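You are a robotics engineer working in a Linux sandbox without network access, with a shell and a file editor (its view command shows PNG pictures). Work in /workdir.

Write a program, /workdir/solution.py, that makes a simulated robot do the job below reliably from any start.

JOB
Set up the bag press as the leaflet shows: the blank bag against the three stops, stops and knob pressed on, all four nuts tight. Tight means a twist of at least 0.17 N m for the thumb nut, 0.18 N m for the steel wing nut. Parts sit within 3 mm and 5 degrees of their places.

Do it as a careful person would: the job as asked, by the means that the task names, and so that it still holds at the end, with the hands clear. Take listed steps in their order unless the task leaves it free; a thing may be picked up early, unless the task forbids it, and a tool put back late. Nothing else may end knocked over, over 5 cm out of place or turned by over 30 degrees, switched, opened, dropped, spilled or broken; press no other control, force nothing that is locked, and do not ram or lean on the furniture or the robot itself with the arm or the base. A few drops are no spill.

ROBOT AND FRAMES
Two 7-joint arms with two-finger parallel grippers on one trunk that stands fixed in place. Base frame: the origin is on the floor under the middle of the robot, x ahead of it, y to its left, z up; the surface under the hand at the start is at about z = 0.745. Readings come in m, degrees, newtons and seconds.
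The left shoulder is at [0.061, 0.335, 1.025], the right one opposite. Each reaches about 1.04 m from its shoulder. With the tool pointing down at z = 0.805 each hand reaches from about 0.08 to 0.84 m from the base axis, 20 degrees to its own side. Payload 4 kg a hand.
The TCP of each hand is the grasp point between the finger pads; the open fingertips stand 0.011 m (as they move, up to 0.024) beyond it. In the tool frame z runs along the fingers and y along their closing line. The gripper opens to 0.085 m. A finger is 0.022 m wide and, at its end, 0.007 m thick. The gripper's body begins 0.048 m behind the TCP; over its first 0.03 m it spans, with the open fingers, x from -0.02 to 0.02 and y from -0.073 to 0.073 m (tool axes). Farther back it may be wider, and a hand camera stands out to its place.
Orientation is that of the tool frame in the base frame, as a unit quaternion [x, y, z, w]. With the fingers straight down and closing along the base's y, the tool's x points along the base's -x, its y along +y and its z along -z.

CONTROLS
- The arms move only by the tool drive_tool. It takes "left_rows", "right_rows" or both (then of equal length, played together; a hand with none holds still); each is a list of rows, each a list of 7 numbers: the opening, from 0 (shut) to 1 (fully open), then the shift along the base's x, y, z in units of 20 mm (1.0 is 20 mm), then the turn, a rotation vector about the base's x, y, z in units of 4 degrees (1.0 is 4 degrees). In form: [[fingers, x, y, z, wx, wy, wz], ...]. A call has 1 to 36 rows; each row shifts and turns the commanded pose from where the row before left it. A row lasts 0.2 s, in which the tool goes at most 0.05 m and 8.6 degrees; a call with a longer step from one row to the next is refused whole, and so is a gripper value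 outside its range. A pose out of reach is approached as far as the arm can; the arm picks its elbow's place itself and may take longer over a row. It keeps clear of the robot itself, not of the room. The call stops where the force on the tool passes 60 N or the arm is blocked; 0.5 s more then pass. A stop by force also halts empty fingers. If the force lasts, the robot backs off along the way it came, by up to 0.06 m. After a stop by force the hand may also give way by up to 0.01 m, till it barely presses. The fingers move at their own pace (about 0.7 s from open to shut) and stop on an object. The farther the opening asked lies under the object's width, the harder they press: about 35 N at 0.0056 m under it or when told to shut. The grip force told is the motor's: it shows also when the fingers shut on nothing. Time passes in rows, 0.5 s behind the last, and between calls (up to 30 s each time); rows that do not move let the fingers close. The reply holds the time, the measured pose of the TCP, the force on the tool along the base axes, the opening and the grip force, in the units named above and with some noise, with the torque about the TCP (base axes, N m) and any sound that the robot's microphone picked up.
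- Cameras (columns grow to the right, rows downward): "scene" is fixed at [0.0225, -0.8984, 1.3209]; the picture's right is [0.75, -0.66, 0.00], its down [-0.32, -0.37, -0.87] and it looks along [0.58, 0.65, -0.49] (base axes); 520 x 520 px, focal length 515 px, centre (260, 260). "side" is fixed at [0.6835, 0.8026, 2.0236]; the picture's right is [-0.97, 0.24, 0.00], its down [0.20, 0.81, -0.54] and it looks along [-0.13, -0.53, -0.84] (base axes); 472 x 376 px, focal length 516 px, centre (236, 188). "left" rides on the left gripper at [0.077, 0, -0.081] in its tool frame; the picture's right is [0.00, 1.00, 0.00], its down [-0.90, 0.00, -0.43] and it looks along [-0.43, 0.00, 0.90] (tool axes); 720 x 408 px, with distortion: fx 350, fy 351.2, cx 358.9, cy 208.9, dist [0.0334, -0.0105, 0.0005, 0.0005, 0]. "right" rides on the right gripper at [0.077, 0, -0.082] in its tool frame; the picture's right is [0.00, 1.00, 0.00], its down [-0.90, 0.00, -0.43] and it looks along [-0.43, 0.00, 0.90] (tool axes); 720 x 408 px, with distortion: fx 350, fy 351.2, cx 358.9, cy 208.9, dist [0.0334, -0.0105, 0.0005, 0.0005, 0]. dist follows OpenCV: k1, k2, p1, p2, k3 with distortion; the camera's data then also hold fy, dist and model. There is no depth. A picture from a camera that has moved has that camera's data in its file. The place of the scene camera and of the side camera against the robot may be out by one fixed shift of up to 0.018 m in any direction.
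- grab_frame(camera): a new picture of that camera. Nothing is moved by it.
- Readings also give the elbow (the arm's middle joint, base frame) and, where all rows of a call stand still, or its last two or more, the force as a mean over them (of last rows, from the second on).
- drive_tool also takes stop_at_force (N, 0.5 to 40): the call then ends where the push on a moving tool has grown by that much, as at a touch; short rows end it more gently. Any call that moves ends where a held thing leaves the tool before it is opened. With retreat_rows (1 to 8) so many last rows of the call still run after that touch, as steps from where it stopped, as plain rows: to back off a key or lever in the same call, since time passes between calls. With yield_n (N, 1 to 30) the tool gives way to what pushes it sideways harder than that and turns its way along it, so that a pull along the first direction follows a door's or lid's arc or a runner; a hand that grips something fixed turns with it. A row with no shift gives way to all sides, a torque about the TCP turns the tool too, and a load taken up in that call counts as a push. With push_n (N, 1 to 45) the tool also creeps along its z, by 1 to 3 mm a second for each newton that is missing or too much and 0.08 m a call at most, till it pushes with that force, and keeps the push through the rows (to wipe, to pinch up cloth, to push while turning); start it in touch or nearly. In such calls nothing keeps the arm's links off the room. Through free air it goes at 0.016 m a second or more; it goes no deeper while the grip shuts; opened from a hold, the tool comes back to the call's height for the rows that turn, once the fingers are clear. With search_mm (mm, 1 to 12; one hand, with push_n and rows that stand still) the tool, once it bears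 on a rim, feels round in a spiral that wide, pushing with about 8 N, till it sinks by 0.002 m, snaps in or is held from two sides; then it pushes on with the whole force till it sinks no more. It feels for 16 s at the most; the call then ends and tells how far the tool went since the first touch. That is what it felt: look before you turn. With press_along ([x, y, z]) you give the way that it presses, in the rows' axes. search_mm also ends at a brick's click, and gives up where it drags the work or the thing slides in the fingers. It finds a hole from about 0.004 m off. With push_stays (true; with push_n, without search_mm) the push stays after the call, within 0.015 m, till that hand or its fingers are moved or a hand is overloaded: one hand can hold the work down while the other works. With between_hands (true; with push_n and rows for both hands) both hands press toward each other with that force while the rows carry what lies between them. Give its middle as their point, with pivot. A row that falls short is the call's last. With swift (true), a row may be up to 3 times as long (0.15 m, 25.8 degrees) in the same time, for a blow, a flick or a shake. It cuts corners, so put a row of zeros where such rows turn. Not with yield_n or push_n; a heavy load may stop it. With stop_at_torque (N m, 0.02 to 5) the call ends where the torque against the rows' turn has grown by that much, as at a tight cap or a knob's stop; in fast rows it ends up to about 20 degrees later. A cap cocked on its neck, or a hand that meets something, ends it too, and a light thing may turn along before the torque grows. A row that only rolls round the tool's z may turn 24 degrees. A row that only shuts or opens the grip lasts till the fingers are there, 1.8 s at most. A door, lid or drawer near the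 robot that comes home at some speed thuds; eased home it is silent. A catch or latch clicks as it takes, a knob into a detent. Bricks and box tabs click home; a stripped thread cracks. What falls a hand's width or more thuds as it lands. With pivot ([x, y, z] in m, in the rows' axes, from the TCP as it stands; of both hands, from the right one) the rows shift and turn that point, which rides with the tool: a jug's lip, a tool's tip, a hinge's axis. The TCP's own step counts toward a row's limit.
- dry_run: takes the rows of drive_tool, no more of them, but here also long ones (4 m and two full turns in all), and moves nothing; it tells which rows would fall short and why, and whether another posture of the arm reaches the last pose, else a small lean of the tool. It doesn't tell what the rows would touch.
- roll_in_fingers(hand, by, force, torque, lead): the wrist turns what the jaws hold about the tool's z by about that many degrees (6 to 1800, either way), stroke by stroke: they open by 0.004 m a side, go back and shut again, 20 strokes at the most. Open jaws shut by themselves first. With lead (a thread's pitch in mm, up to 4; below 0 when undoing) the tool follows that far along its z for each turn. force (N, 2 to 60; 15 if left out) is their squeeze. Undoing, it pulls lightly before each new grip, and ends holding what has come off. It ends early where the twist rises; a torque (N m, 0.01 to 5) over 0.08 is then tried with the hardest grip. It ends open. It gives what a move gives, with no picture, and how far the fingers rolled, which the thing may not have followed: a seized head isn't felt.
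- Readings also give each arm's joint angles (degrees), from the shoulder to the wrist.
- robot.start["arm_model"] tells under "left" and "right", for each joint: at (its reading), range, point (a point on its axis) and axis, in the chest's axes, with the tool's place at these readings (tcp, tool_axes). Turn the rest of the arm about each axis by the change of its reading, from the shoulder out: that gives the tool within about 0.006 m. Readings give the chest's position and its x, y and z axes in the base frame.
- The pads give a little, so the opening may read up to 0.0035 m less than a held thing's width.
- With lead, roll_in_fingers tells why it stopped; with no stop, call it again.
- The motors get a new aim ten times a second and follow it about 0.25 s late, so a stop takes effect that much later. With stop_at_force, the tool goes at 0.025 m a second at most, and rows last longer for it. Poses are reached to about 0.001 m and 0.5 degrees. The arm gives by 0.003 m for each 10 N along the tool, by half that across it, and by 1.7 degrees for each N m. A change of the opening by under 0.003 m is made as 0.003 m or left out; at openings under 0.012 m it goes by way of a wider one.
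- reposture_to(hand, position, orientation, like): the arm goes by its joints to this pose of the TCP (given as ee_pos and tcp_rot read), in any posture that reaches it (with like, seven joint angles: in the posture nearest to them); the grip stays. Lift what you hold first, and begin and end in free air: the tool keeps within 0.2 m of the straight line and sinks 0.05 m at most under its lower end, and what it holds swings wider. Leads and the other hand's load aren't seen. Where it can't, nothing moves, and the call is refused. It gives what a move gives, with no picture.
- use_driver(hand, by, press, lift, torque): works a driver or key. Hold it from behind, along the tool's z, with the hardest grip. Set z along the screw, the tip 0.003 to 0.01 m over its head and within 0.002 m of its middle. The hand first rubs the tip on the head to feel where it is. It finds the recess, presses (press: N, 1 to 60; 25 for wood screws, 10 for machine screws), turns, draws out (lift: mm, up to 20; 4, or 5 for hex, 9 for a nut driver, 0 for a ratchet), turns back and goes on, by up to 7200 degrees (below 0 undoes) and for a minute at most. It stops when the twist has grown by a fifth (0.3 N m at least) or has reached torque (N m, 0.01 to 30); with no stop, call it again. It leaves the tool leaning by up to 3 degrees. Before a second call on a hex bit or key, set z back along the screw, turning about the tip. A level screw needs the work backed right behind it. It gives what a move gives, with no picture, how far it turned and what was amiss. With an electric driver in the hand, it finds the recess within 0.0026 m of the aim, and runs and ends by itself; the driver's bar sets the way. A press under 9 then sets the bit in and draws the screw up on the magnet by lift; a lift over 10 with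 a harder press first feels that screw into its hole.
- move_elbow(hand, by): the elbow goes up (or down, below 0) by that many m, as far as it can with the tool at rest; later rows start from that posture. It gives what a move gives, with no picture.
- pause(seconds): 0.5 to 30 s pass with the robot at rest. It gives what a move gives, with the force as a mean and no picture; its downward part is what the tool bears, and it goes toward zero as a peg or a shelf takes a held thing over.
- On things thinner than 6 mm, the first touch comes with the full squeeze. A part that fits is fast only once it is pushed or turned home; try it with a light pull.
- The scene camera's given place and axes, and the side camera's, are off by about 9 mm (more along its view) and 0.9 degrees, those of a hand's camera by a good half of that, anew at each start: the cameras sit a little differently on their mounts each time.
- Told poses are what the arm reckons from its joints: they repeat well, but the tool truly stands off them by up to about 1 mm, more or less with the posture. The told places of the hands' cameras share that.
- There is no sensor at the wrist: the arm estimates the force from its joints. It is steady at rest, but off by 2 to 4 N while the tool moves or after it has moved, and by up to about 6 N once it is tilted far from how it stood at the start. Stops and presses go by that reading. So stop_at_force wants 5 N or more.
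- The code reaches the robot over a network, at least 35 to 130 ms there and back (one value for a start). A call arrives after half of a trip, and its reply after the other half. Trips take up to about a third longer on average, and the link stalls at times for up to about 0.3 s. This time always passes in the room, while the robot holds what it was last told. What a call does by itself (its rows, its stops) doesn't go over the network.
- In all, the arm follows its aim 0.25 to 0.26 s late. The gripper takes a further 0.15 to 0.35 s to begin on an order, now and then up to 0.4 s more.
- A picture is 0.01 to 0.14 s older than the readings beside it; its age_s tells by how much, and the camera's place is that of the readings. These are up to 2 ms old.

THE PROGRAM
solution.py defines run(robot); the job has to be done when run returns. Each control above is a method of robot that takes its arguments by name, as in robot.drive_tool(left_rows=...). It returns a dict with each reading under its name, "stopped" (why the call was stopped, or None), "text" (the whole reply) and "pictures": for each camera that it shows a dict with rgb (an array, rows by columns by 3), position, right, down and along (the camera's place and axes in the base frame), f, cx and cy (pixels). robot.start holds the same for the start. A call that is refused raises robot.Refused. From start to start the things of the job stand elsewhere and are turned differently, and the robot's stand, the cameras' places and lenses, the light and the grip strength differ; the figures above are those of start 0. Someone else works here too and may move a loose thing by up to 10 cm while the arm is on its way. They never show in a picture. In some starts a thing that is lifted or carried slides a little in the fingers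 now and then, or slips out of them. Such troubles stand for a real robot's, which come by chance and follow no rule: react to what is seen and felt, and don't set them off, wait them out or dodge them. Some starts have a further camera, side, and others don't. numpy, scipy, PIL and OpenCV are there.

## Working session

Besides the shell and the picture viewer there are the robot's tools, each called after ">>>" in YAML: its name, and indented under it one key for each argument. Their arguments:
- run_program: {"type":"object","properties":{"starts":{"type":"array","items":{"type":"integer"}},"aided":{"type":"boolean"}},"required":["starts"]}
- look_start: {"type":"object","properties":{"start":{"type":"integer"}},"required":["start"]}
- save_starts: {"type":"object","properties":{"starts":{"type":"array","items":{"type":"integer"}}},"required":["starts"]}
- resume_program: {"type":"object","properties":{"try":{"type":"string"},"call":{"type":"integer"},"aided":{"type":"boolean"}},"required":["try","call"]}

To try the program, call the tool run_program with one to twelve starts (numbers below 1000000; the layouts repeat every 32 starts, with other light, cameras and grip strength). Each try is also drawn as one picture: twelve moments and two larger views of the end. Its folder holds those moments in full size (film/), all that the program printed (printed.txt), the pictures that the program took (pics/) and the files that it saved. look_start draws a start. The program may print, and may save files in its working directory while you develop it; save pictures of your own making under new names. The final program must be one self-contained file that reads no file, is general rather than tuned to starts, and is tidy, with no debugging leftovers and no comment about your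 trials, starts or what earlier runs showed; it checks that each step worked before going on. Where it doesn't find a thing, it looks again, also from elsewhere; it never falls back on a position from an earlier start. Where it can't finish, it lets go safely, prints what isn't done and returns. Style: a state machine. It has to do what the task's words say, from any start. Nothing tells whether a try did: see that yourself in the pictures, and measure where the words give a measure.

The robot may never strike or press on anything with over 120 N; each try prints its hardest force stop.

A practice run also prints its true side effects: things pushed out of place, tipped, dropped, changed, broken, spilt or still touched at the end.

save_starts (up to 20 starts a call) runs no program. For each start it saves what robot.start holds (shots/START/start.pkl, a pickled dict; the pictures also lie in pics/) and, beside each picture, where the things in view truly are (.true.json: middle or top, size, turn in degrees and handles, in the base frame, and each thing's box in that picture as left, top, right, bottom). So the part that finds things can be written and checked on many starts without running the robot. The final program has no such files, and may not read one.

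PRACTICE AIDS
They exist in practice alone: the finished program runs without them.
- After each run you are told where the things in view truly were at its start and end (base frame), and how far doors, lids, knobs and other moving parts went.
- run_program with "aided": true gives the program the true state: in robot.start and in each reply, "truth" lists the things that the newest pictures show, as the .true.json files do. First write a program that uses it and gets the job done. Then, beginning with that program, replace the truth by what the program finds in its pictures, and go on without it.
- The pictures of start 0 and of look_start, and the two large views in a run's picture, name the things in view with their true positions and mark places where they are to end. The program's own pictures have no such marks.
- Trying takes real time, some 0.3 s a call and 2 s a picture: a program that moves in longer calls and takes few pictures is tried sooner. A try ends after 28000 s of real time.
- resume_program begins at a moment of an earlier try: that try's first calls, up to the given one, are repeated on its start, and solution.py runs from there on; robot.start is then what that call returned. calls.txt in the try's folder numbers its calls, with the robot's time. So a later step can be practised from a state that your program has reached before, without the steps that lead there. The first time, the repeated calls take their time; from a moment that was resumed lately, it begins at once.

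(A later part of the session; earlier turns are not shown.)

```bash
cd /workdir && sed -n 1,400p src/h_job.py
```

```text
# ---------------------------------------------------------------- the job

# Places to look at (mm, plate's frame), each with the yaw of the hand.
SURVEY = {"left": [(-330, -60, -90), (-330, 90, 0), (-330, -70, 0), (-330, 230, 90), (-350, 270, 0), (-330, -40, 90),
                   (-110, 30, 45), (-60, 230, 150)],
          "right": [(360, -80, -90), (380, 200, -90), (380, 210, 0), (380, 30, 0), (380, -120, 0), (360, -50, 90),
                    (20, 0, -45), (150, 230, -150)]}
SEARCH_SPOTS = [(100, -160), (300, -130), (470, -130), (470, 60), (300, 60), (470, 260), (300, 260), (100, 60)]
SEARCH_YAWS = [-45, 45, 110]
PINS_OF = {PLATE: PLATE_PINS, BAR: BAR_PINS, SCREEN: SCREEN_PINS}
BAG_CONTACTS = np.array([(-145, 2.5, 0), (-141.5, -57.5, 0), (102.5, -57.5, 0)]) * MM
# Pushes on the bag: the contacts that each closes, its way, its spot on the opposite edge, and how far past the goal it aims (mm).
BAG_PUSHES = [([0], -X, (145, 0, 0), 2.5), ([0], -X, (145, -20, 0), 2.5), ([0], -X, (145, 20, 0), 1), ([1, 2], -Y, (-20, 57.5, 0), 2.5),
              ([1], -Y, (-137, 57.5, 0), 2.5), ([2], -Y, (99, 57.5, 0), 2.5), ([2], -Y, (135, 57.5, 0), 0)]
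# Ways into a snug place: the corner that leads (mm), then the stations as pitch, roll, and the shift outward, forward and up (mm).
LEAD_INS = {BAR: ((105, 0), [(0, 4.5, -3.5, 0, 26), (0, 4.5, -3.5, 0, 15), (0, 4.5, 2, 0, 15), (0, 0, 2, 0, 15), (0, 0, 0, 0, 14)]),
            SQUEEGEE: ((56, 0), [(0, 5, -3.5, 0, 23), (0, 5, -3.5, 0, 13), (0, 5, 2, 0, 13), (0, 0, 2, 0, 13), (0, 0, 0, 0, 12)]),
            SCREEN: ((100, 95), [(4.5, 0, 0, -3, 22), (4.5, 0, 0, -3, 12), (4.5, 0, 0, 1, 12), (0, 0, 0, 1, 12), (0, 3, -3.5, 1, 12),
                                 (0, 3, -3.5, 1, 4), (0, 3, 2.5, 1, 4), (0, 0, 2.5, 1, 4), (0, 0, 0, 1, 3)])}
THREAD_PITCH = 1 * MM
MOST_TROUBLES, MOST_ROUNDS, MOST_NUDGES = 8, 14, 12


class Trouble(Exception):
    """Something did not go as planned."""


class Step:
    """One part to be fitted: its place on its base, and how far above that place it first meets the base (mm).

    A part that has to be pressed or screwed home stays perched above its place till then.
    """

    def __init__(self, kind, base, spot, entry, perch=0.0, yaw=0.0):
        self.kind, self.base, self.spot = kind, base, placed(*np.multiply(spot, MM), yaw)
        self.entry, self.perch = entry * MM, perch * MM
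        self.troubles = self.rounds = self.stagings = self.searches = self.nudges = 0

    def covers(self, points, margin):
        """Which of these points of the base lie under the part in its place, or within the margin round it."""
        points, corners = self.spot.inv(points)[..., :2], self.kind.shape.corners[:, :2]
        return ((points > corners.min(0) - margin) & (points < corners.max(0) + margin)).all(-1)

    def pins(self):
        """The shape of the base's pins at the part's place, or None."""
        pins = [pin for pin in PINS_OF[self.base] if self.covers(pin.mean(0) * MM, 0.018)]
        return Shape(pins, step=0.7) if pins and self.kind is not BAG else None


def leaflet_steps():
    return ([Step(STOP, PLATE, (*xy, 0), 9, 3) for xy in STOP_PINS]
            + [Step(REST, PLATE, (*xy, 0), 14) for xy in REST_PLACES]
            + [Step(BLOCK, PLATE, (*xy, 0), 40) for xy in HINGE_STUDS]
            + [Step(BAR, PLATE, (0, 95, 0), 21)]
            + [Step(KEEPER, PLATE, (*xy, 21), 19) for xy in HINGE_STUDS]
            + [Step(THUMB_NUT, PLATE, (*xy, 30), 10, 6.5) for xy in HINGE_STUDS]
            + [Step(BAG, PLATE, (19.5, -1.2, 0), 18), Step(SCREEN, BAR, (0, -95.3, 3), 19)]
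            + [Step(JAW, BAR, (*xy, 23), 21) for xy in BAR_STUDS]
            + [Step(WING_NUT, BAR, (*xy, 31.3), 12.7, 7, 90) for xy in BAR_STUDS]
            + [Step(KNOB, SCREEN, (0, -85, 20), 9, 3), Step(SQUEEGEE, PLATE, (0, SLOT_Y, 0), 18)])


class Job:
    """The state machine.  A state is a method that returns the next state, or raises Trouble."""

    def __init__(self, robot):
        self.robot, self.world, self.steps = robot, World(), leaflet_steps()
        self.arms = [Arm(robot, side) for side in ("left", "right")]
        self.arm = self.thing = self.obstacle = self.transfer = self.target = self.lost = None
        self.holding = self.plate_in_doubt = False

    def run(self, state):
        while state:
            try:
                state = state()
            except (Trouble, self.robot.Refused) as trouble:
                print(f"{self.step.kind.name}: {trouble}")
                self.step.troubles += 1
                state = None if state == self.give_up else self.recover if self.step.troubles < MOST_TROUBLES else self.give_up

    @property
    def step(self):
        return self.steps[0]

    @property
    def goal(self):
        return self.world.one(self.step.base).pose @ self.step.spot

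    @property
    def snapped(self):
        """Whether a snap was heard since the part was picked up."""
        return any("snap" in arm.news for arm in self.arms)

    def favouring(self, arm, by):
        return {other: by * (other is not arm) for other in self.arms}

    def nearest_arm(self, place):
        return min(self.arms, key=lambda arm: np.linalg.norm(arm.shoulder - place))

    # ------------------------------------------------------------ moving and looking

    def use(self, arm):
        """Makes this the working arm, with the other one out of its way."""
        if self.arm not in (None, arm):
            self.park()
        self.arm = arm

    def park(self):
        self.go(Pose(self.arm.shoulder + 0.29 * X + 0.21 * self.arm.outward + 0.03 * Z, DOWN))

    def go(self, pose, opening=None):
        """Takes the hand, and what it holds, through free air to the pose."""
        arm, load = self.arm, self.thing if self.holding else None
        if opening is not None:
            arm.asked_opening = opening
        for attempt in range(3):
            bent_backward = arm.joints[5] < 0 and not load and not attempt
            way = None if bent_backward else route(self.world, arm, pose, load)
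            if way and arm.move(*way, pace=0.028 if load else 0.045) and distance(arm.aim, arm.pose) < 6 * MM:
                arm.trim()
                arm.raise_elbow()
                return
            log("go failed", bool(way), arm.reply["stopped"], pose.p - arm.pose.p, arm.joints)  #DEV
            arm.take_pose_as_aim()
            self.check_hold()
            arm.raise_elbow()
            if attempt or not way:
                retreat = Pose(arm.shoulder + (0.36, 0, 0.09), tool_rotation(arm.yaw))
                arm.move(*route(self.world, arm, retreat, load) or [arm.aim.raised(0.05)])
                arm.unwind()
        arm.missed.append(pose)
        raise Trouble("the arm found no way")

    def descend(self, above, below, force, pace):
        """Goes straight down from one pose to the other; tells whether it met nothing on the way."""
        return self.arm.move(above, below, pace=pace, stop_at_force=force)

    def check_hold(self):
        if self.holding and (self.arm.opening < self.transfer.width - 5 * MM or "left the tool" in self.arm.news):
            held = self.arm.pose @ self.thing.in_hand
            lowest = held(self.thing.shape.corners)[:, 2].min()
            self.thing.pose = held.raised(self.world.ground(held.p[None], self.thing)[0] - lowest)
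            self.thing.rating, self.holding = 0.0, False
            raise Trouble("it slipped out of the fingers")

    def look_at(self, place, span, yaw=None, *but, along=Z):
        """Two views of the place, from a little apart."""
        arm, pose = self.arm, viewpoint(self.world, self.arm, place, span, yaw, *but, along=along)
        if not pose:
            raise Trouble("there is no view of it")
        self.go(pose, FULL_OPENING)
        views = [arm.look()]
        others = [pose.shifted(side * 0.05 * pose.R[:, 1]) for side in (1, -1)]
        other = min(others, key=lambda it: arm.strain(it.p, it.R) - 99 * self.world.clearance(hand_boxes(FULL_OPENING), it))
        self.go(other if arm.strain(other.p, other.R) < np.inf else pose.raised(0.03))
        return views + [arm.look()]

    def tour(self, arm, spots, span):
        """Pictures of these spots; those that the arm cannot get to see are left out."""
        pictures = []
        for x, y, yaw in spots:
            target = self.world.plate.pose((x * MM, y * MM, 0.06 if abs(yaw) == 150 else -PLATE_THICKNESS))
            pose = viewpoint(self.world, arm, target, span, yaw, *self.world.riders(self.world.plate))
            if pose:
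                self.use(arm)
                self.go(pose, FULL_OPENING)
                pictures.append(arm.picture())
        return pictures

    def sight_base(self, views):
        """Puts the step's base where these views show it; that cancels the errors of the arm and its camera."""
        base, pins = self.world.one(self.step.base), self.step.pins
        views = self.world.dress(views, base, *self.world.all(PINS))
        pose = slid_onto_edges(views, [base.shape, pins] if pins else [base.shape], base.pose, 8 * MM)
        if pins:
            pose, score = centred_on_pins(views, pins, pose)
        else:
            pose = fit(views, base.shape, pose, (1.5, 1.5, 0.02, 0.01, 0.01, 0.1), (3, 2, 2))
            score = edge_score(views, base.shape, pose)
        log("base", ((pose @ self.step.spot).p - self.goal.p) / MM, score)  #DEV
        show("base", views[0], (pins or base.shape, pose))  #DEV
        if score < 0.4 - 0.04 * self.step.troubles:
            self.plate_in_doubt = True
            raise Trouble(f"the {base.kind.name} is not where it was seen")
        self.plate_in_doubt |= distance(pose, base.pose) > 4 * MM
        motion = pose @ base.pose.inv
        self.world.shift(base, motion)
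        return motion

    def sight_in_place(self, views):
        """Tells whether these views show the part at the step's place or perched over it; if so, its pose is set."""
        thing, step = self.thing, self.step
        views = self.world.dress(views, thing)
        starts = [slid_onto_edges(views, [thing.shape], self.goal @ placed(z=rise, yaw=yaw), 4 * MM)
                  for rise in {0, step.perch} for yaw in (range(0, 180, 10) if step.kind is WING_NUT else [0])]
        fits = [fit(views, thing.shape, start, (2, 2, 2, 1.5, 1.5, 5), (6, 4, 3, 2, 2)) for start in starts]
        seen = best(Thing(thing.kind, pose, edge_score(views, thing.shape, pose)) for pose in fits)
        log("in place", (seen.place - self.goal(thing.shape.centre)) / MM, rotation_vector(seen.pose.R @ self.goal.R.T), seen.rating, colour_score(views, thing.kind, seen.pose))  #DEV
        show("check", views[0], (thing.shape, seen.pose))  #DEV
        if seen.rating < 0.5 or not self.at_place(seen):
            return False
        thing.pose = seen.pose
        return True

    # ------------------------------------------------------------ states: finding things

    def find_plate(self):
        """Looks from where the hands start and from their easy postures, and then from both sides of the bench's middle."""
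        views = [arm.view(self.robot.start["pictures"][arm.side]) for arm in self.arms]
        for ahead in (0, 0.44, 0.52):
            for arm in self.arms:
                arm.move(Pose(arm.shoulder + (ahead, 0, 0.09), tool_rotation(heading(arm.outward)))) if ahead else arm.unwind()
                views.append(arm.look())
            for view in views:
                view.grey = colour_cast(view.smooth[view.open_area > 0][::50])
            self.world.spot_plate(views)
            if self.world.plate:
                return self.survey
        return self.give_up

    def survey(self):
        """Tours the bench with both cameras, calibrates them on those pictures, and finds all the things."""
        world, views = self.world, []
        for arm in self.arms:
            pictures = self.tour(arm, SURVEY[arm.side], 0.28)
            if not calibrate(arm, pictures):
                raise Trouble(f"the {arm.side} camera does not make out its fingers")
            beside = np.random.default_rng(0).uniform((0.26, -0.18, -0.018), (0.46, 0.37, -0.018), (300, 3))
            bench = world.plate.pose(beside * (-arm.outward[1], 1, 1))
            own = [arm.view(picture) for picture in pictures]
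            arm.grey = colour_cast(np.vstack([view.sample(view.project(bench)[None])[0][view.sees(bench)] for view in own]))
            views += [arm.view(picture) for picture in pictures]
        world.spot_fixtures(views)
        world.spot_loose_things(views, LOOSE_KINDS)
        log_world(world)  #DEV
        return self.choose

    def choose(self):
        """Picks the part for the leaflet's next step."""
        world = self.world
        if not self.steps:
            return self.finish
        if self.plate_in_doubt:
            return self.track_plate
        if self.lost:
            return self.search_nearby
        if world.open_hunches():
            return self.follow_hunch
        if not world.loose(self.step.kind):
            return self.search
        self.step.rounds += 1
        self.thing = min(world.loose(self.step.kind), key=lambda thing: (
            not self.at_place(thing), thing.rating > 0, not self.in_the_way(thing), thing.troubles, thing is not self.thing,
            thing.pose.tilt + 50 * np.linalg.norm(thing.place - self.goal.p)))
        if self.obstacle in world.things:
            self.thing = self.obstacle
        elif not self.in_the_way(self.thing):
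            self.thing = next(filter(self.in_the_way, world.loose(*SMALL_KINDS)), self.thing)
        return self.inspect if self.step.rounds <= MOST_ROUNDS else self.give_up

    def in_the_way(self, thing):
        """Whether the thing lies at, under or next to the step's place."""
        return self.step.covers((self.world.one(self.step.base).pose.inv @ thing.pose)(thing.shape.points), 8 * MM).any()

    def at_place(self, thing):
        """Whether the thing sits at the step's place, or perches over it."""
        if thing.kind is not self.step.kind:
            return False
        apart = thing.place - self.goal(thing.shape.centre)
        if thing.kind is BAG:
            return thing.pose.tilt < 20 and np.linalg.norm(apart) < 0.06
        pose = min((thing.pose @ same for same in thing.kind.same), key=lambda it: distance(it, self.goal))
        square = (np.linalg.norm(rotation_vector(pose.R @ self.goal.R.T)) < 5 and np.linalg.norm(apart[:2]) < 4.5 * MM
                  and np.ptp((pose(thing.shape.corners) - self.goal(thing.shape.corners))[:, 2]) < 5 * MM)
        on_its_pin = thing.pose.tilt < 9 and np.linalg.norm(apart[:2]) < 8 * MM
        return -3 * MM < apart[2] < self.step.perch + 3 * MM and (on_its_pin if self.step.perch else square)

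    def follow_hunch(self):
        """Takes a close look at the likeliest of the patches that were unclear from afar."""
        _, kinds, place = hunch = max(self.world.open_hunches(), key=lambda hunch: hunch[0])
        self.world.hunches = [other for other in self.world.hunches if other is not hunch]
        if viewpoint(self.world, self.nearest_arm(place), place, 0.17):
            self.use(self.nearest_arm(place))
            self.world.spot_at(self.look_at(place, 0.17), kinds, place, SURE - 0.04 * self.step.searches)
            log("hunch", place, self.world.things[-1].kind.name, self.world.things[-1].place, self.world.things[-1].rating)  #DEV
        return self.choose

    def look_for(self, kind, tours, near=None):
        views = [arm.view(picture) for arm, spots in tours.items() for picture in self.tour(arm, spots, 0.26)]
        self.world.hunches = []
        for all_ways in (False, True) if near is None else (True, False):
            self.world.spot_loose_things(views, [kind], all_ways, near)
        log_world(self.world)  #DEV
        return self.choose

    def search_nearby(self):
        """Looks for a lost part round where it was last."""
        thing, self.lost = self.lost, None
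        x, y, _ = self.world.plate.pose.inv(thing.place) / MM
        spots = [(x, y - 50, 0), (x, y + 50, 0), (x - 50, y, 90), (x + 50, y, -90)]
        return self.look_for(thing.kind, {self.nearest_arm(thing.place): spots}, thing.place)

    def search(self):
        """Looks for the missing part over the whole bench, from new sides each time."""
        if self.step.searches == len(SEARCH_YAWS):
            return self.give_up
        yaw = SEARCH_YAWS[self.step.searches]
        self.step.searches += 1
        tours = {arm: [(x * -arm.outward[1], y, yaw * arm.outward[1]) for x, y in SEARCH_SPOTS] for arm in self.arms}
        return self.look_for(self.step.kind, tours)

    def next_transfer(self, arms):
        world, thing, step, goal = self.world, self.thing, self.step, self.goal
        if step.kind is BAG:
            goal = goal @ Pose((3 * MM, -51.5 * MM, 59 * MM), turn(X, 90))
        if thing.kind is not step.kind or thing is self.obstacle:
            transfer = plan_moving_aside(world, arms, thing)
        elif thing.kind is WING_NUT and abs(thing.pose.R[2, 1]) > 0.92:
            transfer = plan_righting(world, arms, thing)
        else:
            transfer = plan_transfer(world, arms, thing, goal, step.entry, 3 + step.stagings)
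        return transfer or plan_rough_transfer(world, arms, thing)

    def inspect(self):
        """Takes a close look at the part, with the hand that is to pick it up."""
        thing, yaw = self.thing, None
        transfer = None if self.at_place(thing) else self.next_transfer(self.favouring(self.arm, 0.3))
        if transfer and thing.kind in SMALL_KINDS:
            yaw = yaw_and_lean((transfer.start @ transfer.take).R)[0]
        self.use(transfer.arm if transfer else self.nearest_arm(thing.place))
        views = self.look_at(thing.place, 0.15 + thing.shape.radius, yaw, thing, along=thing.telling_line)
        if thing.kind is self.step.kind and self.in_the_way(thing) and self.sight_in_place(views):
            return self.fasten
        place, line = thing.place, thing.telling_line
        there = self.world.spot_again(views, thing)
        log("inspect", thing.kind.name, there and ((thing.place - place) / MM, thing.pose.p, thing.pose.yaw, thing.pose.tilt, thing.rating))  #DEV
        show("inspect", views[0], (thing.shape, thing.pose))  #DEV
        if not there:
            self.lost = thing
            raise Trouble("it is not where it was seen")
        if self.at_place(thing):
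            return self.fasten
        return self.plan if np.linalg.norm(thing.place - place) < 0.03 and abs(thing.telling_line @ line) > 0.8 else self.choose

    def plan(self):
        """Plans the part's next transfer; if no hand gets at it, its nearest neighbour is to be moved first."""
        thing = self.thing
        self.transfer = self.next_transfer(self.favouring(self.arm, 2))
        if not self.transfer:
            self.obstacle = self.world.nearest_obstacle(thing)
            raise Trouble(f"no hand can take the {thing.kind.name}")
        log_transfer(self.transfer)  #DEV
        self.use(self.transfer.arm)
        return self.sight_bar if thing.kind is SCREEN and self.transfer.final else self.grasp

    def sight_bar(self):
        """The screen will hide the bar from the hand that carries it, so that hand looks at the bar first."""
        transfer, bar = self.transfer, self.world.one(BAR)
        views = self.look_at(bar.place, 0.2, yaw_and_lean((transfer.goal @ transfer.hold).R)[0])
        transfer.goal = self.sight_base(views) @ transfer.goal
        return self.grasp

    # ------------------------------------------------------------ states: moving a part

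    def grasp(self):
        """Makes sure from just above, if the part shows from there, that it has not been moved; takes it and lifts it."""
        arm, thing, transfer = self.arm, self.thing, self.transfer
        tool = transfer.start @ transfer.take
        back = way_out(tool)
        self.go(tool.shifted(0.035 * back), transfer.first_opening)
        views = self.world.dress([arm.look()], thing)
        seen = fit(views, thing.shape, transfer.start, (2, 2, 0.02, 0.02, 0.02, 1), (6, 4, 3, 2))
        log("pregrasp", (seen(thing.shape.centre) - thing.place) / MM, rotation_vector(seen.R @ transfer.start.R.T), edge_support(views, thing.shape, seen), edge_score(views, thing.shape, seen))  #DEV
        show("pregrasp", views[0], (thing.shape, seen))  #DEV
        if thing.kind is not BAG and edge_support(views, thing.shape, seen)[1] > 20:
            if edge_score(views, thing.shape, seen) < 0.35:
                raise Trouble("it has been moved")
            tool = seen @ transfer.take
        if not (arm.move(tool.shifted(0.03 * back)) and arm.move(tool, pace=0.005, stop_at_force=12)):
            raise Trouble("the fingers met something on their way down")
        arm.set_opening(0 if transfer.rough else max(0, transfer.width - 8 * MM))
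        log("gripped", arm.opening, transfer.width, (arm.pose.inv @ tool).p / MM)  #DEV
        if transfer.rough:
            transfer.width = max(arm.opening, 8 * MM)
        if not transfer.width - 4.5 * MM < arm.opening < max(transfer.width + 2.5 * MM, transfer.first_opening - 7.5 * MM):
            raise Trouble("the fingers did not shut on it")
        thing.in_hand = Pose((arm.pose.inv @ tool).p * (1, 0, 1)) @ transfer.hold.inv
        self.holding = True
        for any_arm in self.arms:
            any_arm.news = ""
        arm.move(arm.aim.raised(0.045), pace=0.012)
        self.check_hold()
        return self.carry

    def sight_held(self, view):
        """Finds how the part sits in the fingers: as it was taken, unless the picture clearly shows that it slid."""
        thing = self.thing
```

```bash
cd /workdir && sed -n 400,740p src/h_job.py
```

```text
        thing = self.thing
        expected, axes = view.hand @ thing.in_hand, view.hand.R
        pose = fit([view], thing.shape, expected, (1, 0.05, 0.02, 0.02, 0.1, 0.02), (5, 3, 2, 2), axes)
        starts = [expected.turned(turn(axes[:, 1], angle), view.hand.p).shifted(-drop * Z) for angle in (-8, 0, 8) for drop in (0, 4 * MM)]
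        slid = max((fit([view], thing.shape, start, (5, 0.05, 5, 0.05, 10, 0.05), (10, 6, 4, 3, 2, 2), axes) for start in starts),
                   key=lambda it: edge_score([view], thing.shape, it))
        scores = [edge_score([view], thing.shape, it) for it in (pose, slid)]
        log("held", *[(axes.T @ (it(thing.shape.centre) - expected(thing.shape.centre)) / MM, axes.T @ rotation_vector(it.R @ expected.R.T)) for it in (pose, slid)], scores)  #DEV
        clearly = scores[1] > scores[0] + 0.1 + 0.2 * ramp(distance(slid, pose), 4 * MM, 1.5 * MM)
        thing.in_hand = view.hand.inv @ (slid if clearly else pose)
        show("held", view, (thing.shape, view.hand @ thing.in_hand))  #DEV
        if max(scores) < 0.25 or clearly and np.linalg.norm(rotation_vector(slid.R @ expected.R.T)) > 9:
            raise Trouble("it has twisted in the fingers")

    def carry(self):
        """Brings the part near its target, and looks at both."""
        arm, thing, transfer, step = self.arm, self.thing, self.transfer, self.step
        self.target = transfer.goal
        above = (self.target @ thing.in_hand.inv).raised(0.018 + step.entry * transfer.final)
        blind = thing.kind in (BAG, SCREEN) or not transfer.final
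        base = self.world.one(step.base)
        self.go(above if blind else hover_pose(self.world, arm, thing, above, base.pose((step.pins or base.shape).points)))
        self.check_hold()
        if thing.kind is BAG:
            return self.lay_bag
        view = arm.look()
        if not transfer.rough:
            self.sight_held(view)
        if not transfer.final:
            step.stagings += 1
            return self.set_down
        thing.pose = view.hand @ thing.in_hand
        if not blind:
            self.target = self.sight_base([view]) @ self.target
        return self.seat

    def set_down(self):
        """Lowers the part onto the mat, for a new grip or for the other hand."""
        tool = self.target @ self.thing.in_hand.inv
        self.go(tool.raised(0.015))
        self.check_hold()
        self.arm.move(tool.raised(-0.5 * MM), pace=0.004, stop_at_force=10)
        log("set down", (self.arm.pose.p - tool.p) / MM, self.arm.reply["stopped"])  #DEV
        self.release()
        self.obstacle = None
        return self.choose

    def seat(self):
        """Lowers the part onto its pins or into its place; where it bears on a rim, it feels for the way in."""
        arm, step, tool = self.arm, self.step, self.target @ self.thing.in_hand.inv
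        above = tool.raised(step.entry + 0.01)
        self.go(above)
        self.check_hold()
        arm.move(above)
        if step.kind in LEAD_INS:
            tool = self.lead_in(tool, *LEAD_INS[step.kind])
        for attempt in range(5):
            height = arm.pose.p[2] - tool.p[2]
            if attempt == 0 or height > step.entry + 3 * MM:
                arm.move(tool.raised(-0.006), pace=0.0025, stop_at_force=7)
            else:
                arm.feel_down(12)
            log("seat", (arm.pose.p - tool.p) / MM, rotation_vector(arm.pose.R @ tool.R.T), arm.force, (arm.reply["stopped"] or "")[:50])  #DEV
            self.check_hold()
            on_its_pins = attempt > 1 and step.entry - 6 * MM > height
            if arm.pose.p[2] - tool.p[2] < step.perch + (6.5 if on_its_pins else 1.5) * MM:
                self.release()
                return self.fasten
            if np.linalg.norm((arm.pose.p - tool.p)[:2]) > 8 * MM:
                break
        raise Trouble("it does not go down")

    def lead_in(self, tool, corner, stations):
        """Dips one edge in, slides it against its wall and levels the part; returns the pose for seating it."""
        across, away = self.target.R[:, 0], self.target.R[:, 1]
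        side = 1 if self.target.inv(tool.p)[0] > 0 else -1
        pivot, height = self.target(np.r_[corner, 0] * (side, 1, 0) * MM), 0
        for pitch, roll, outward, forward, up in stations:
            leaning = tool.turned(turn(across, -pitch) @ turn(away, side * roll), pivot)
            pose = leaning.shifted((side * outward * across + forward * away + up * Z) * MM)
            if up > height - 2:
                self.arm.move(pose, pace=0.002, swing=1.2)
            elif not self.arm.move(pose, pace=0.003, stop_at_force=8):
                raise Trouble("it meets something on its way in")
            log("lead", (self.arm.pose.p - pose.p) / MM, self.arm.force)  #DEV
            height = up
        return pose.raised(-height * MM)

    def release(self):
        arm = self.arm
        self.thing.pose, self.holding = arm.pose @ self.thing.in_hand, False
        arm.set_opening(self.transfer.last_opening)
        if not arm.move(arm.aim.shifted(0.04 * way_out(arm.aim)), pace=0.015):
            arm.take_pose_as_aim()

    def lay_bag(self):
        """Stands the bag just behind the front stops, and lowers it onto its back with the far finger.

        The bag buckles under less than a force stop feels, so it goes down in short steps till the hand lags.
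        """
        arm, bag = self.arm, self.thing
        tool, foot, top = self.target @ bag.in_hand.inv, *self.target(np.outer((-57.5, 57.5), Y) * MM)
        across = self.goal.R[:, 0]
        for rise in np.arange(18, -1, -2) * MM:
            arm.move(tool.raised(rise), pace=0.006)
            log("lower", rise / MM, (arm.pose.p - arm.aim.p) / MM, arm.force)  #DEV
            if arm.pose.p[2] - arm.aim.p[2] > 2 * MM:
                rise = arm.pose.p[2] - tool.p[2] + MM
                break
        arm.move(tool.raised(rise), tool.raised(rise).turned(turn(across, -10), foot), pace=0.006, swing=3)
        self.holding = False
        arm.set_opening(0.022)
        offset = (tool.p - top) @ across * across - 0.011 * self.goal.R[:, 1] - (fingertip(0.022) - 0.014) * tool.R[:, 2]
        arc = [Pose(foot + turn(across, -angle) @ (top - foot) + offset, tool.R) for angle in range(20, 61, 5)]
        arm.move(*arc, pace=0.008, swing=3)
        arm.move(arm.aim.shifted(0.02 * self.goal.R[:, 1]), arm.aim.shifted(0.025 * self.goal.R[:, 1] + 0.04 * Z), pace=0.006)
        bag.pose = self.goal.shifted(3 * MM * across)
        return self.align_bag

    # ------------------------------------------------------------ states: making a part fast

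    def fasten(self):
        return {STOP: self.press, KNOB: self.press, THUMB_NUT: self.screw_thumb_nut, WING_NUT: self.screw_wing_nut,
                BAG: self.align_bag}.get(self.step.kind, self.check)

    def press(self):
        """Presses the part home with the shut fingertips, listening for its snap."""
        thing = self.thing
        top = np.r_[thing.pose.p[:2], self.goal(thing.shape.corners)[:, 2].max()]
        stance = fingertip_stance(self.world, self.favouring(self.arm, 1), top, thing)
        if not stance:
            raise Trouble("no hand can press it")
        arm, pose = stance
        self.use(arm)
        self.go(pose.raised(0.015), 0)
        self.descend(pose.raised(0.014), pose.raised(-0.045), 40, 0.003)
        left = abs(arm.pose.p[2] - pose.p[2])
        if not self.snapped and left < self.step.perch + MM:
            arm.move(pose.raised(-0.037), pace=0.003)
        log("pressed", (arm.pose.p - pose.p) / MM, arm.force, self.snapped)  #DEV
        arm.move(pose.raised(0.03))
        if left > (self.step.perch + MM if self.snapped else 1.2 * MM * (self.step.troubles > 1)):
            raise Trouble("it is not home")
        thing.pose = Pose(np.r_[thing.pose.p[:2], self.goal.p[2]], self.goal.R)
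        return self.check

    def begin_strokes(self, height, opening, carried):
        """Strokes round the nut as it will sit in the end, and how far above that it is now; they may shift the plate."""
        nut, self.plate_in_doubt = self.thing, True
        rise = np.clip(nut.pose.p[2] - self.goal.p[2], 0, self.step.perch)
        nut.pose = placed(*nut.pose.p[:2], self.goal.p[2], nut.pose.yaw)
        strokes = plan_strokes(self.world, self.favouring(self.arm, 0.5), nut, height, opening, carried)
        if not strokes:
            raise Trouble("no hand can turn it")
        log("strokes", strokes.arm.side, strokes.lean, strokes.first, strokes.last, rise / MM)  #DEV
        self.use(strokes.arm)
        return strokes, rise

    def straddle(self, strokes, yaw, rise, opening):
        """Brings the open fingers down round the nut."""
        self.go(strokes.at(yaw, 0.034), opening)
        if not self.descend(strokes.at(yaw, 0.032), strokes.at(yaw, rise), 12, 0.005):
            raise Trouble("the fingers met something on their way down")

    def screw_thumb_nut(self):
        """Turns the nut with the hardest grip, stroke by stroke, till it stands and its corners force the fingers apart."""
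        strokes, rise = self.begin_strokes(6.5 * MM, 0.034, True)
        arm, first, last = self.arm, strokes.first, strokes.last
        self.straddle(strokes, first, rise, 0.034)
        while rise > -6 * THREAD_PITCH:
            arm.set_opening(0.015)
            if abs(arm.opening - 0.023) > 3 * MM:
                raise Trouble("the fingers did not shut on it")
            openings = []
            for start, end in itertools.pairwise([first, *np.linspace(last, last + 44, 5 if rise < MM else 1)[::-1]]):
                strokes.sweep(start, end, max(rise, 0))
                openings.append(arm.opening)
            log("stroke", rise / MM, (arm.pose.p - arm.aim.p) / MM, arm.force, np.round(np.array(openings) / MM, 1))  #DEV
            if strokes.stray > 5 * MM:
                raise Trouble("it stands off the fingers' axis")
            arm.set_opening(0.034)
            if (openings - np.minimum.accumulate(openings)).max() > 0.6 * MM:
                arm.move(arm.aim.raised(0.04), pace=0.015)
                return self.next_step
            rise -= (first - last) / 360 * THREAD_PITCH
            strokes.sweep(last, first, max(rise, 0))
        raise Trouble("it does not get tight")

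    def screw_wing_nut(self):
        """Drives the wings round between the nearly shut fingers, half a turn a time, till the twist rises twice running."""
        strokes, rise = self.begin_strokes(9 * MM, 0.047, False)
        arm, wings, last, tight = self.arm, self.thing.pose.yaw, strokes.last + 15, False

        def entry():
            return strokes.first - (strokes.first - wings) % 180

        yaw = entry()
        self.straddle(strokes, yaw, rise, 0.03)
        while rise > -5 * THREAD_PITCH:
            nearly_home = rise < 2.3 * MM
            gap, slack = (0.017, 31) if nearly_home else (0.02, 35)
            arm.set_opening(gap)
            if arm.opening > 0.026:
                raise Trouble("the wings lie across the fingers")
            through = strokes.sweep(yaw, last, max(rise, 0), nearly_home, stop_at_torque=0.4)
            log("stroke", rise / MM, yaw, arm.yaw, strokes.stray / MM, arm.opening / MM, arm.force, arm.torque, (arm.reply["stopped"] or "")[:60])  #DEV
            for _ in range(0 if through else 5):
                if arm.torque[2] < 0.42 and strokes.stray < 4 * MM:
                    arm.move(strokes.at(arm.yaw - 3, max(rise, 0)))
                    log("   on", arm.torque[2], arm.opening / MM, strokes.stray / MM)  #DEV
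            rise -= max(yaw - arm.yaw - slack, 0) / 360 * THREAD_PITCH
            wings, stray, twist = arm.yaw + slack, strokes.stray, arm.let_go(0.047)
            log("   twist", twist)  #DEV
            self.thing.pose = placed(*self.thing.pose.p, wings)
            if twist > 0.26 and tight:
                arm.move(arm.aim.raised(0.04), pace=0.015)
                return self.next_step
            if stray > 5 * MM or tight:
                raise Trouble("the fingers slid off its wings")
            tight = twist > 0.26
            strokes.sweep(arm.yaw, entry(), max(rise, 0))
            yaw = entry()
        raise Trouble("it does not get tight")

    def align_bag(self):
        """Measures the gaps between the bag and the three stops."""
        world, bag = self.world, self.thing
        views = self.look_at(self.goal.p, 0.3, 0, bag)
        world.track_stops(views)
        views = world.dress(views, bag)
        guesses = [placed(*bag.pose.p[:2], PLATE_LEVEL, bag.pose.yaw)] + [self.goal @ placed(yaw=yaw) for yaw in range(-9, 10, 3)]
        starts = [slid_onto_edges(views, [bag.shape], pose, 0.022) for pose in guesses]
        seen = best(sighting(views, BAG, fit(views, bag.shape, start, (4, 4, 0.05, 0.02, 0.02, 4), (8, 5, 3, 2, 2))) for start in starts)
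        log("bag", (self.goal.inv @ seen.pose).p / MM, (self.goal.inv @ seen.pose).yaw, seen.rating)  #DEV
        show("bag", views[0], (bag.shape, seen.pose), (THREE_STOPS_SHAPE, world.plate.pose))  #DEV
        if seen.rating < SURE:
            raise Trouble("it does not lie flat on the plate")
        bag.pose = seen.pose
        return self.nudge_bag if self.bag_gaps().max() > (0.3 + 0.15 * self.step.nudges) * MM else self.next_step

    def bag_gaps(self):
        """How far the bag stands off the left stop and off the two front stops."""
        moved = (self.goal.inv @ self.thing.pose)(BAG_CONTACTS) - BAG_CONTACTS
        return moved[(0, 1, 2), (0, 1, 1)]

    def nudge_bag(self):
        """Closes the widest gap that a hand gets at: the shut fingertips push the bag's opposite edge, till it bears lightly."""
        bag, gaps, pad = self.thing, self.bag_gaps(), 6.65 * MM
        self.step.nudges += 1
        for contacts, inward, spot, past in sorted(BAG_PUSHES, key=lambda push: -gaps[push[0]].sum()):
            edge = np.multiply(spot, MM)
            start = bag.pose(edge - (pad + 2 * MM) * inward)
            reach = self.goal.R @ inward * ((edge - self.goal.inv(start)) @ inward - pad + past * MM)
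            stance = gaps[contacts].max() > 0 and fingertip_stance(self.world, self.favouring(self.arm, 2), start, bag, reach=reach)
            if stance and self.step.nudges < MOST_NUDGES:
                arm, pose = stance
                self.use(arm)
                self.go(pose.raised(0.015), 0)
                arm.move(pose.raised(0.014), pose.raised(-2 * MM), pace=0.004)
                pose = pose.raised(arm.pose.p[2] - pose.p[2] - 0.7 * MM)
                arm.move(pose, pose.shifted(reach), pace=0.002)
                log("nudged", spot, reach / MM, (arm.pose.p - arm.aim.p) / MM, (pose.p[2] - stance[1].p[2]) / MM, arm.force)  #DEV
                arm.move(pose.shifted(reach - 2 * MM * unit(reach)), pose.raised(0.045), pace=0.01)
                return self.align_bag
        raise Trouble("it does not come to lie against the stops")

    # ------------------------------------------------------------ states: checking, recovering, ending

    def check(self):
        """Looks whether the part sits at its place."""
        thing = self.thing
        if not self.sight_in_place(self.look_at(thing.place, 0.15 + thing.shape.radius, None, thing)):
            self.plate_in_doubt = True
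            raise Trouble("it does not sit at its place")
        return self.next_step

    def next_step(self):
        thing, goal = self.thing, self.goal
        self.plate_in_doubt |= np.linalg.norm((thing.pose.p - goal.p)[:2]) > 3 * MM
        thing.pose = placed(*goal.p, thing.pose.yaw if thing.kind is WING_NUT else goal.yaw)
        thing.base, self.obstacle = self.world.one(self.step.base), None
        done = self.steps.pop(0)
        return self.recheck_bag if done.kind is SQUEEGEE or done.kind is SCREEN and done.troubles else self.choose

    def recheck_bag(self):
        """Takes up the bag's step again: the bag lies loose, and the work above it may have shifted it."""
        self.steps.insert(0, next(step for step in leaflet_steps() if step.kind is BAG))
        self.thing = self.world.one(BAG)
        self.thing.base = None
        return self.align_bag

    def track_plate(self):
        """Looks whether the plate has been shifted; a part that sits at the step's place has then gone along."""
        world, self.plate_in_doubt = self.world, False
        seated, before = list(filter(self.at_place, world.loose(self.step.kind))), world.plate.pose
        world.track_plate(self.look_at(before.p, 0.36, None, *world.all(BAG, SCREEN)))
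        for thing in seated:
            world.shift(thing, world.plate.pose @ before.inv)
        return self.choose

    def recover(self):
        """Frees the hand, setting down what it holds, so that the step can begin anew."""
        arm, thing = self.arm, self.thing
        if not self.world.all(PINS):
            return self.survey if self.world.plate else self.find_plate
        if thing:
            thing.troubles += 1
        self.plate_in_doubt |= self.step.troubles % 3 == 2
        arm.take_pose_as_aim()
        if self.holding:
            arm.move(arm.aim.raised(0.05), pace=0.015)
            self.check_hold()
            self.target = plan_putting_aside(self.world, arm, thing)
            if self.target:
                return self.set_down
            return self.give_up
        if self.world.clearance(hand_boxes(arm.opening), arm.pose) < 0.01:
            arm.set_opening(min(arm.opening + 2 * PLAY, FULL_OPENING))
            arm.move(arm.aim.raised(0.04), pace=0.015)
        return self.choose

    def give_up(self):
        """Lets go of what is held where it touches down, and tells what is not done."""
        print("Not done:", ", ".join(step.kind.name for step in self.steps))
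        if self.holding:
            self.arm.move(self.arm.aim.raised(MAT_LEVEL - self.arm.aim.p[2]), pace=0.005, stop_at_force=8)
            self.release()
        if self.arm:
            self.park()

    def finish(self):
        self.park()
        print("The bag press is set up.")


def run(robot):
    job = Job(robot)
    job.run(job.find_plate)
```

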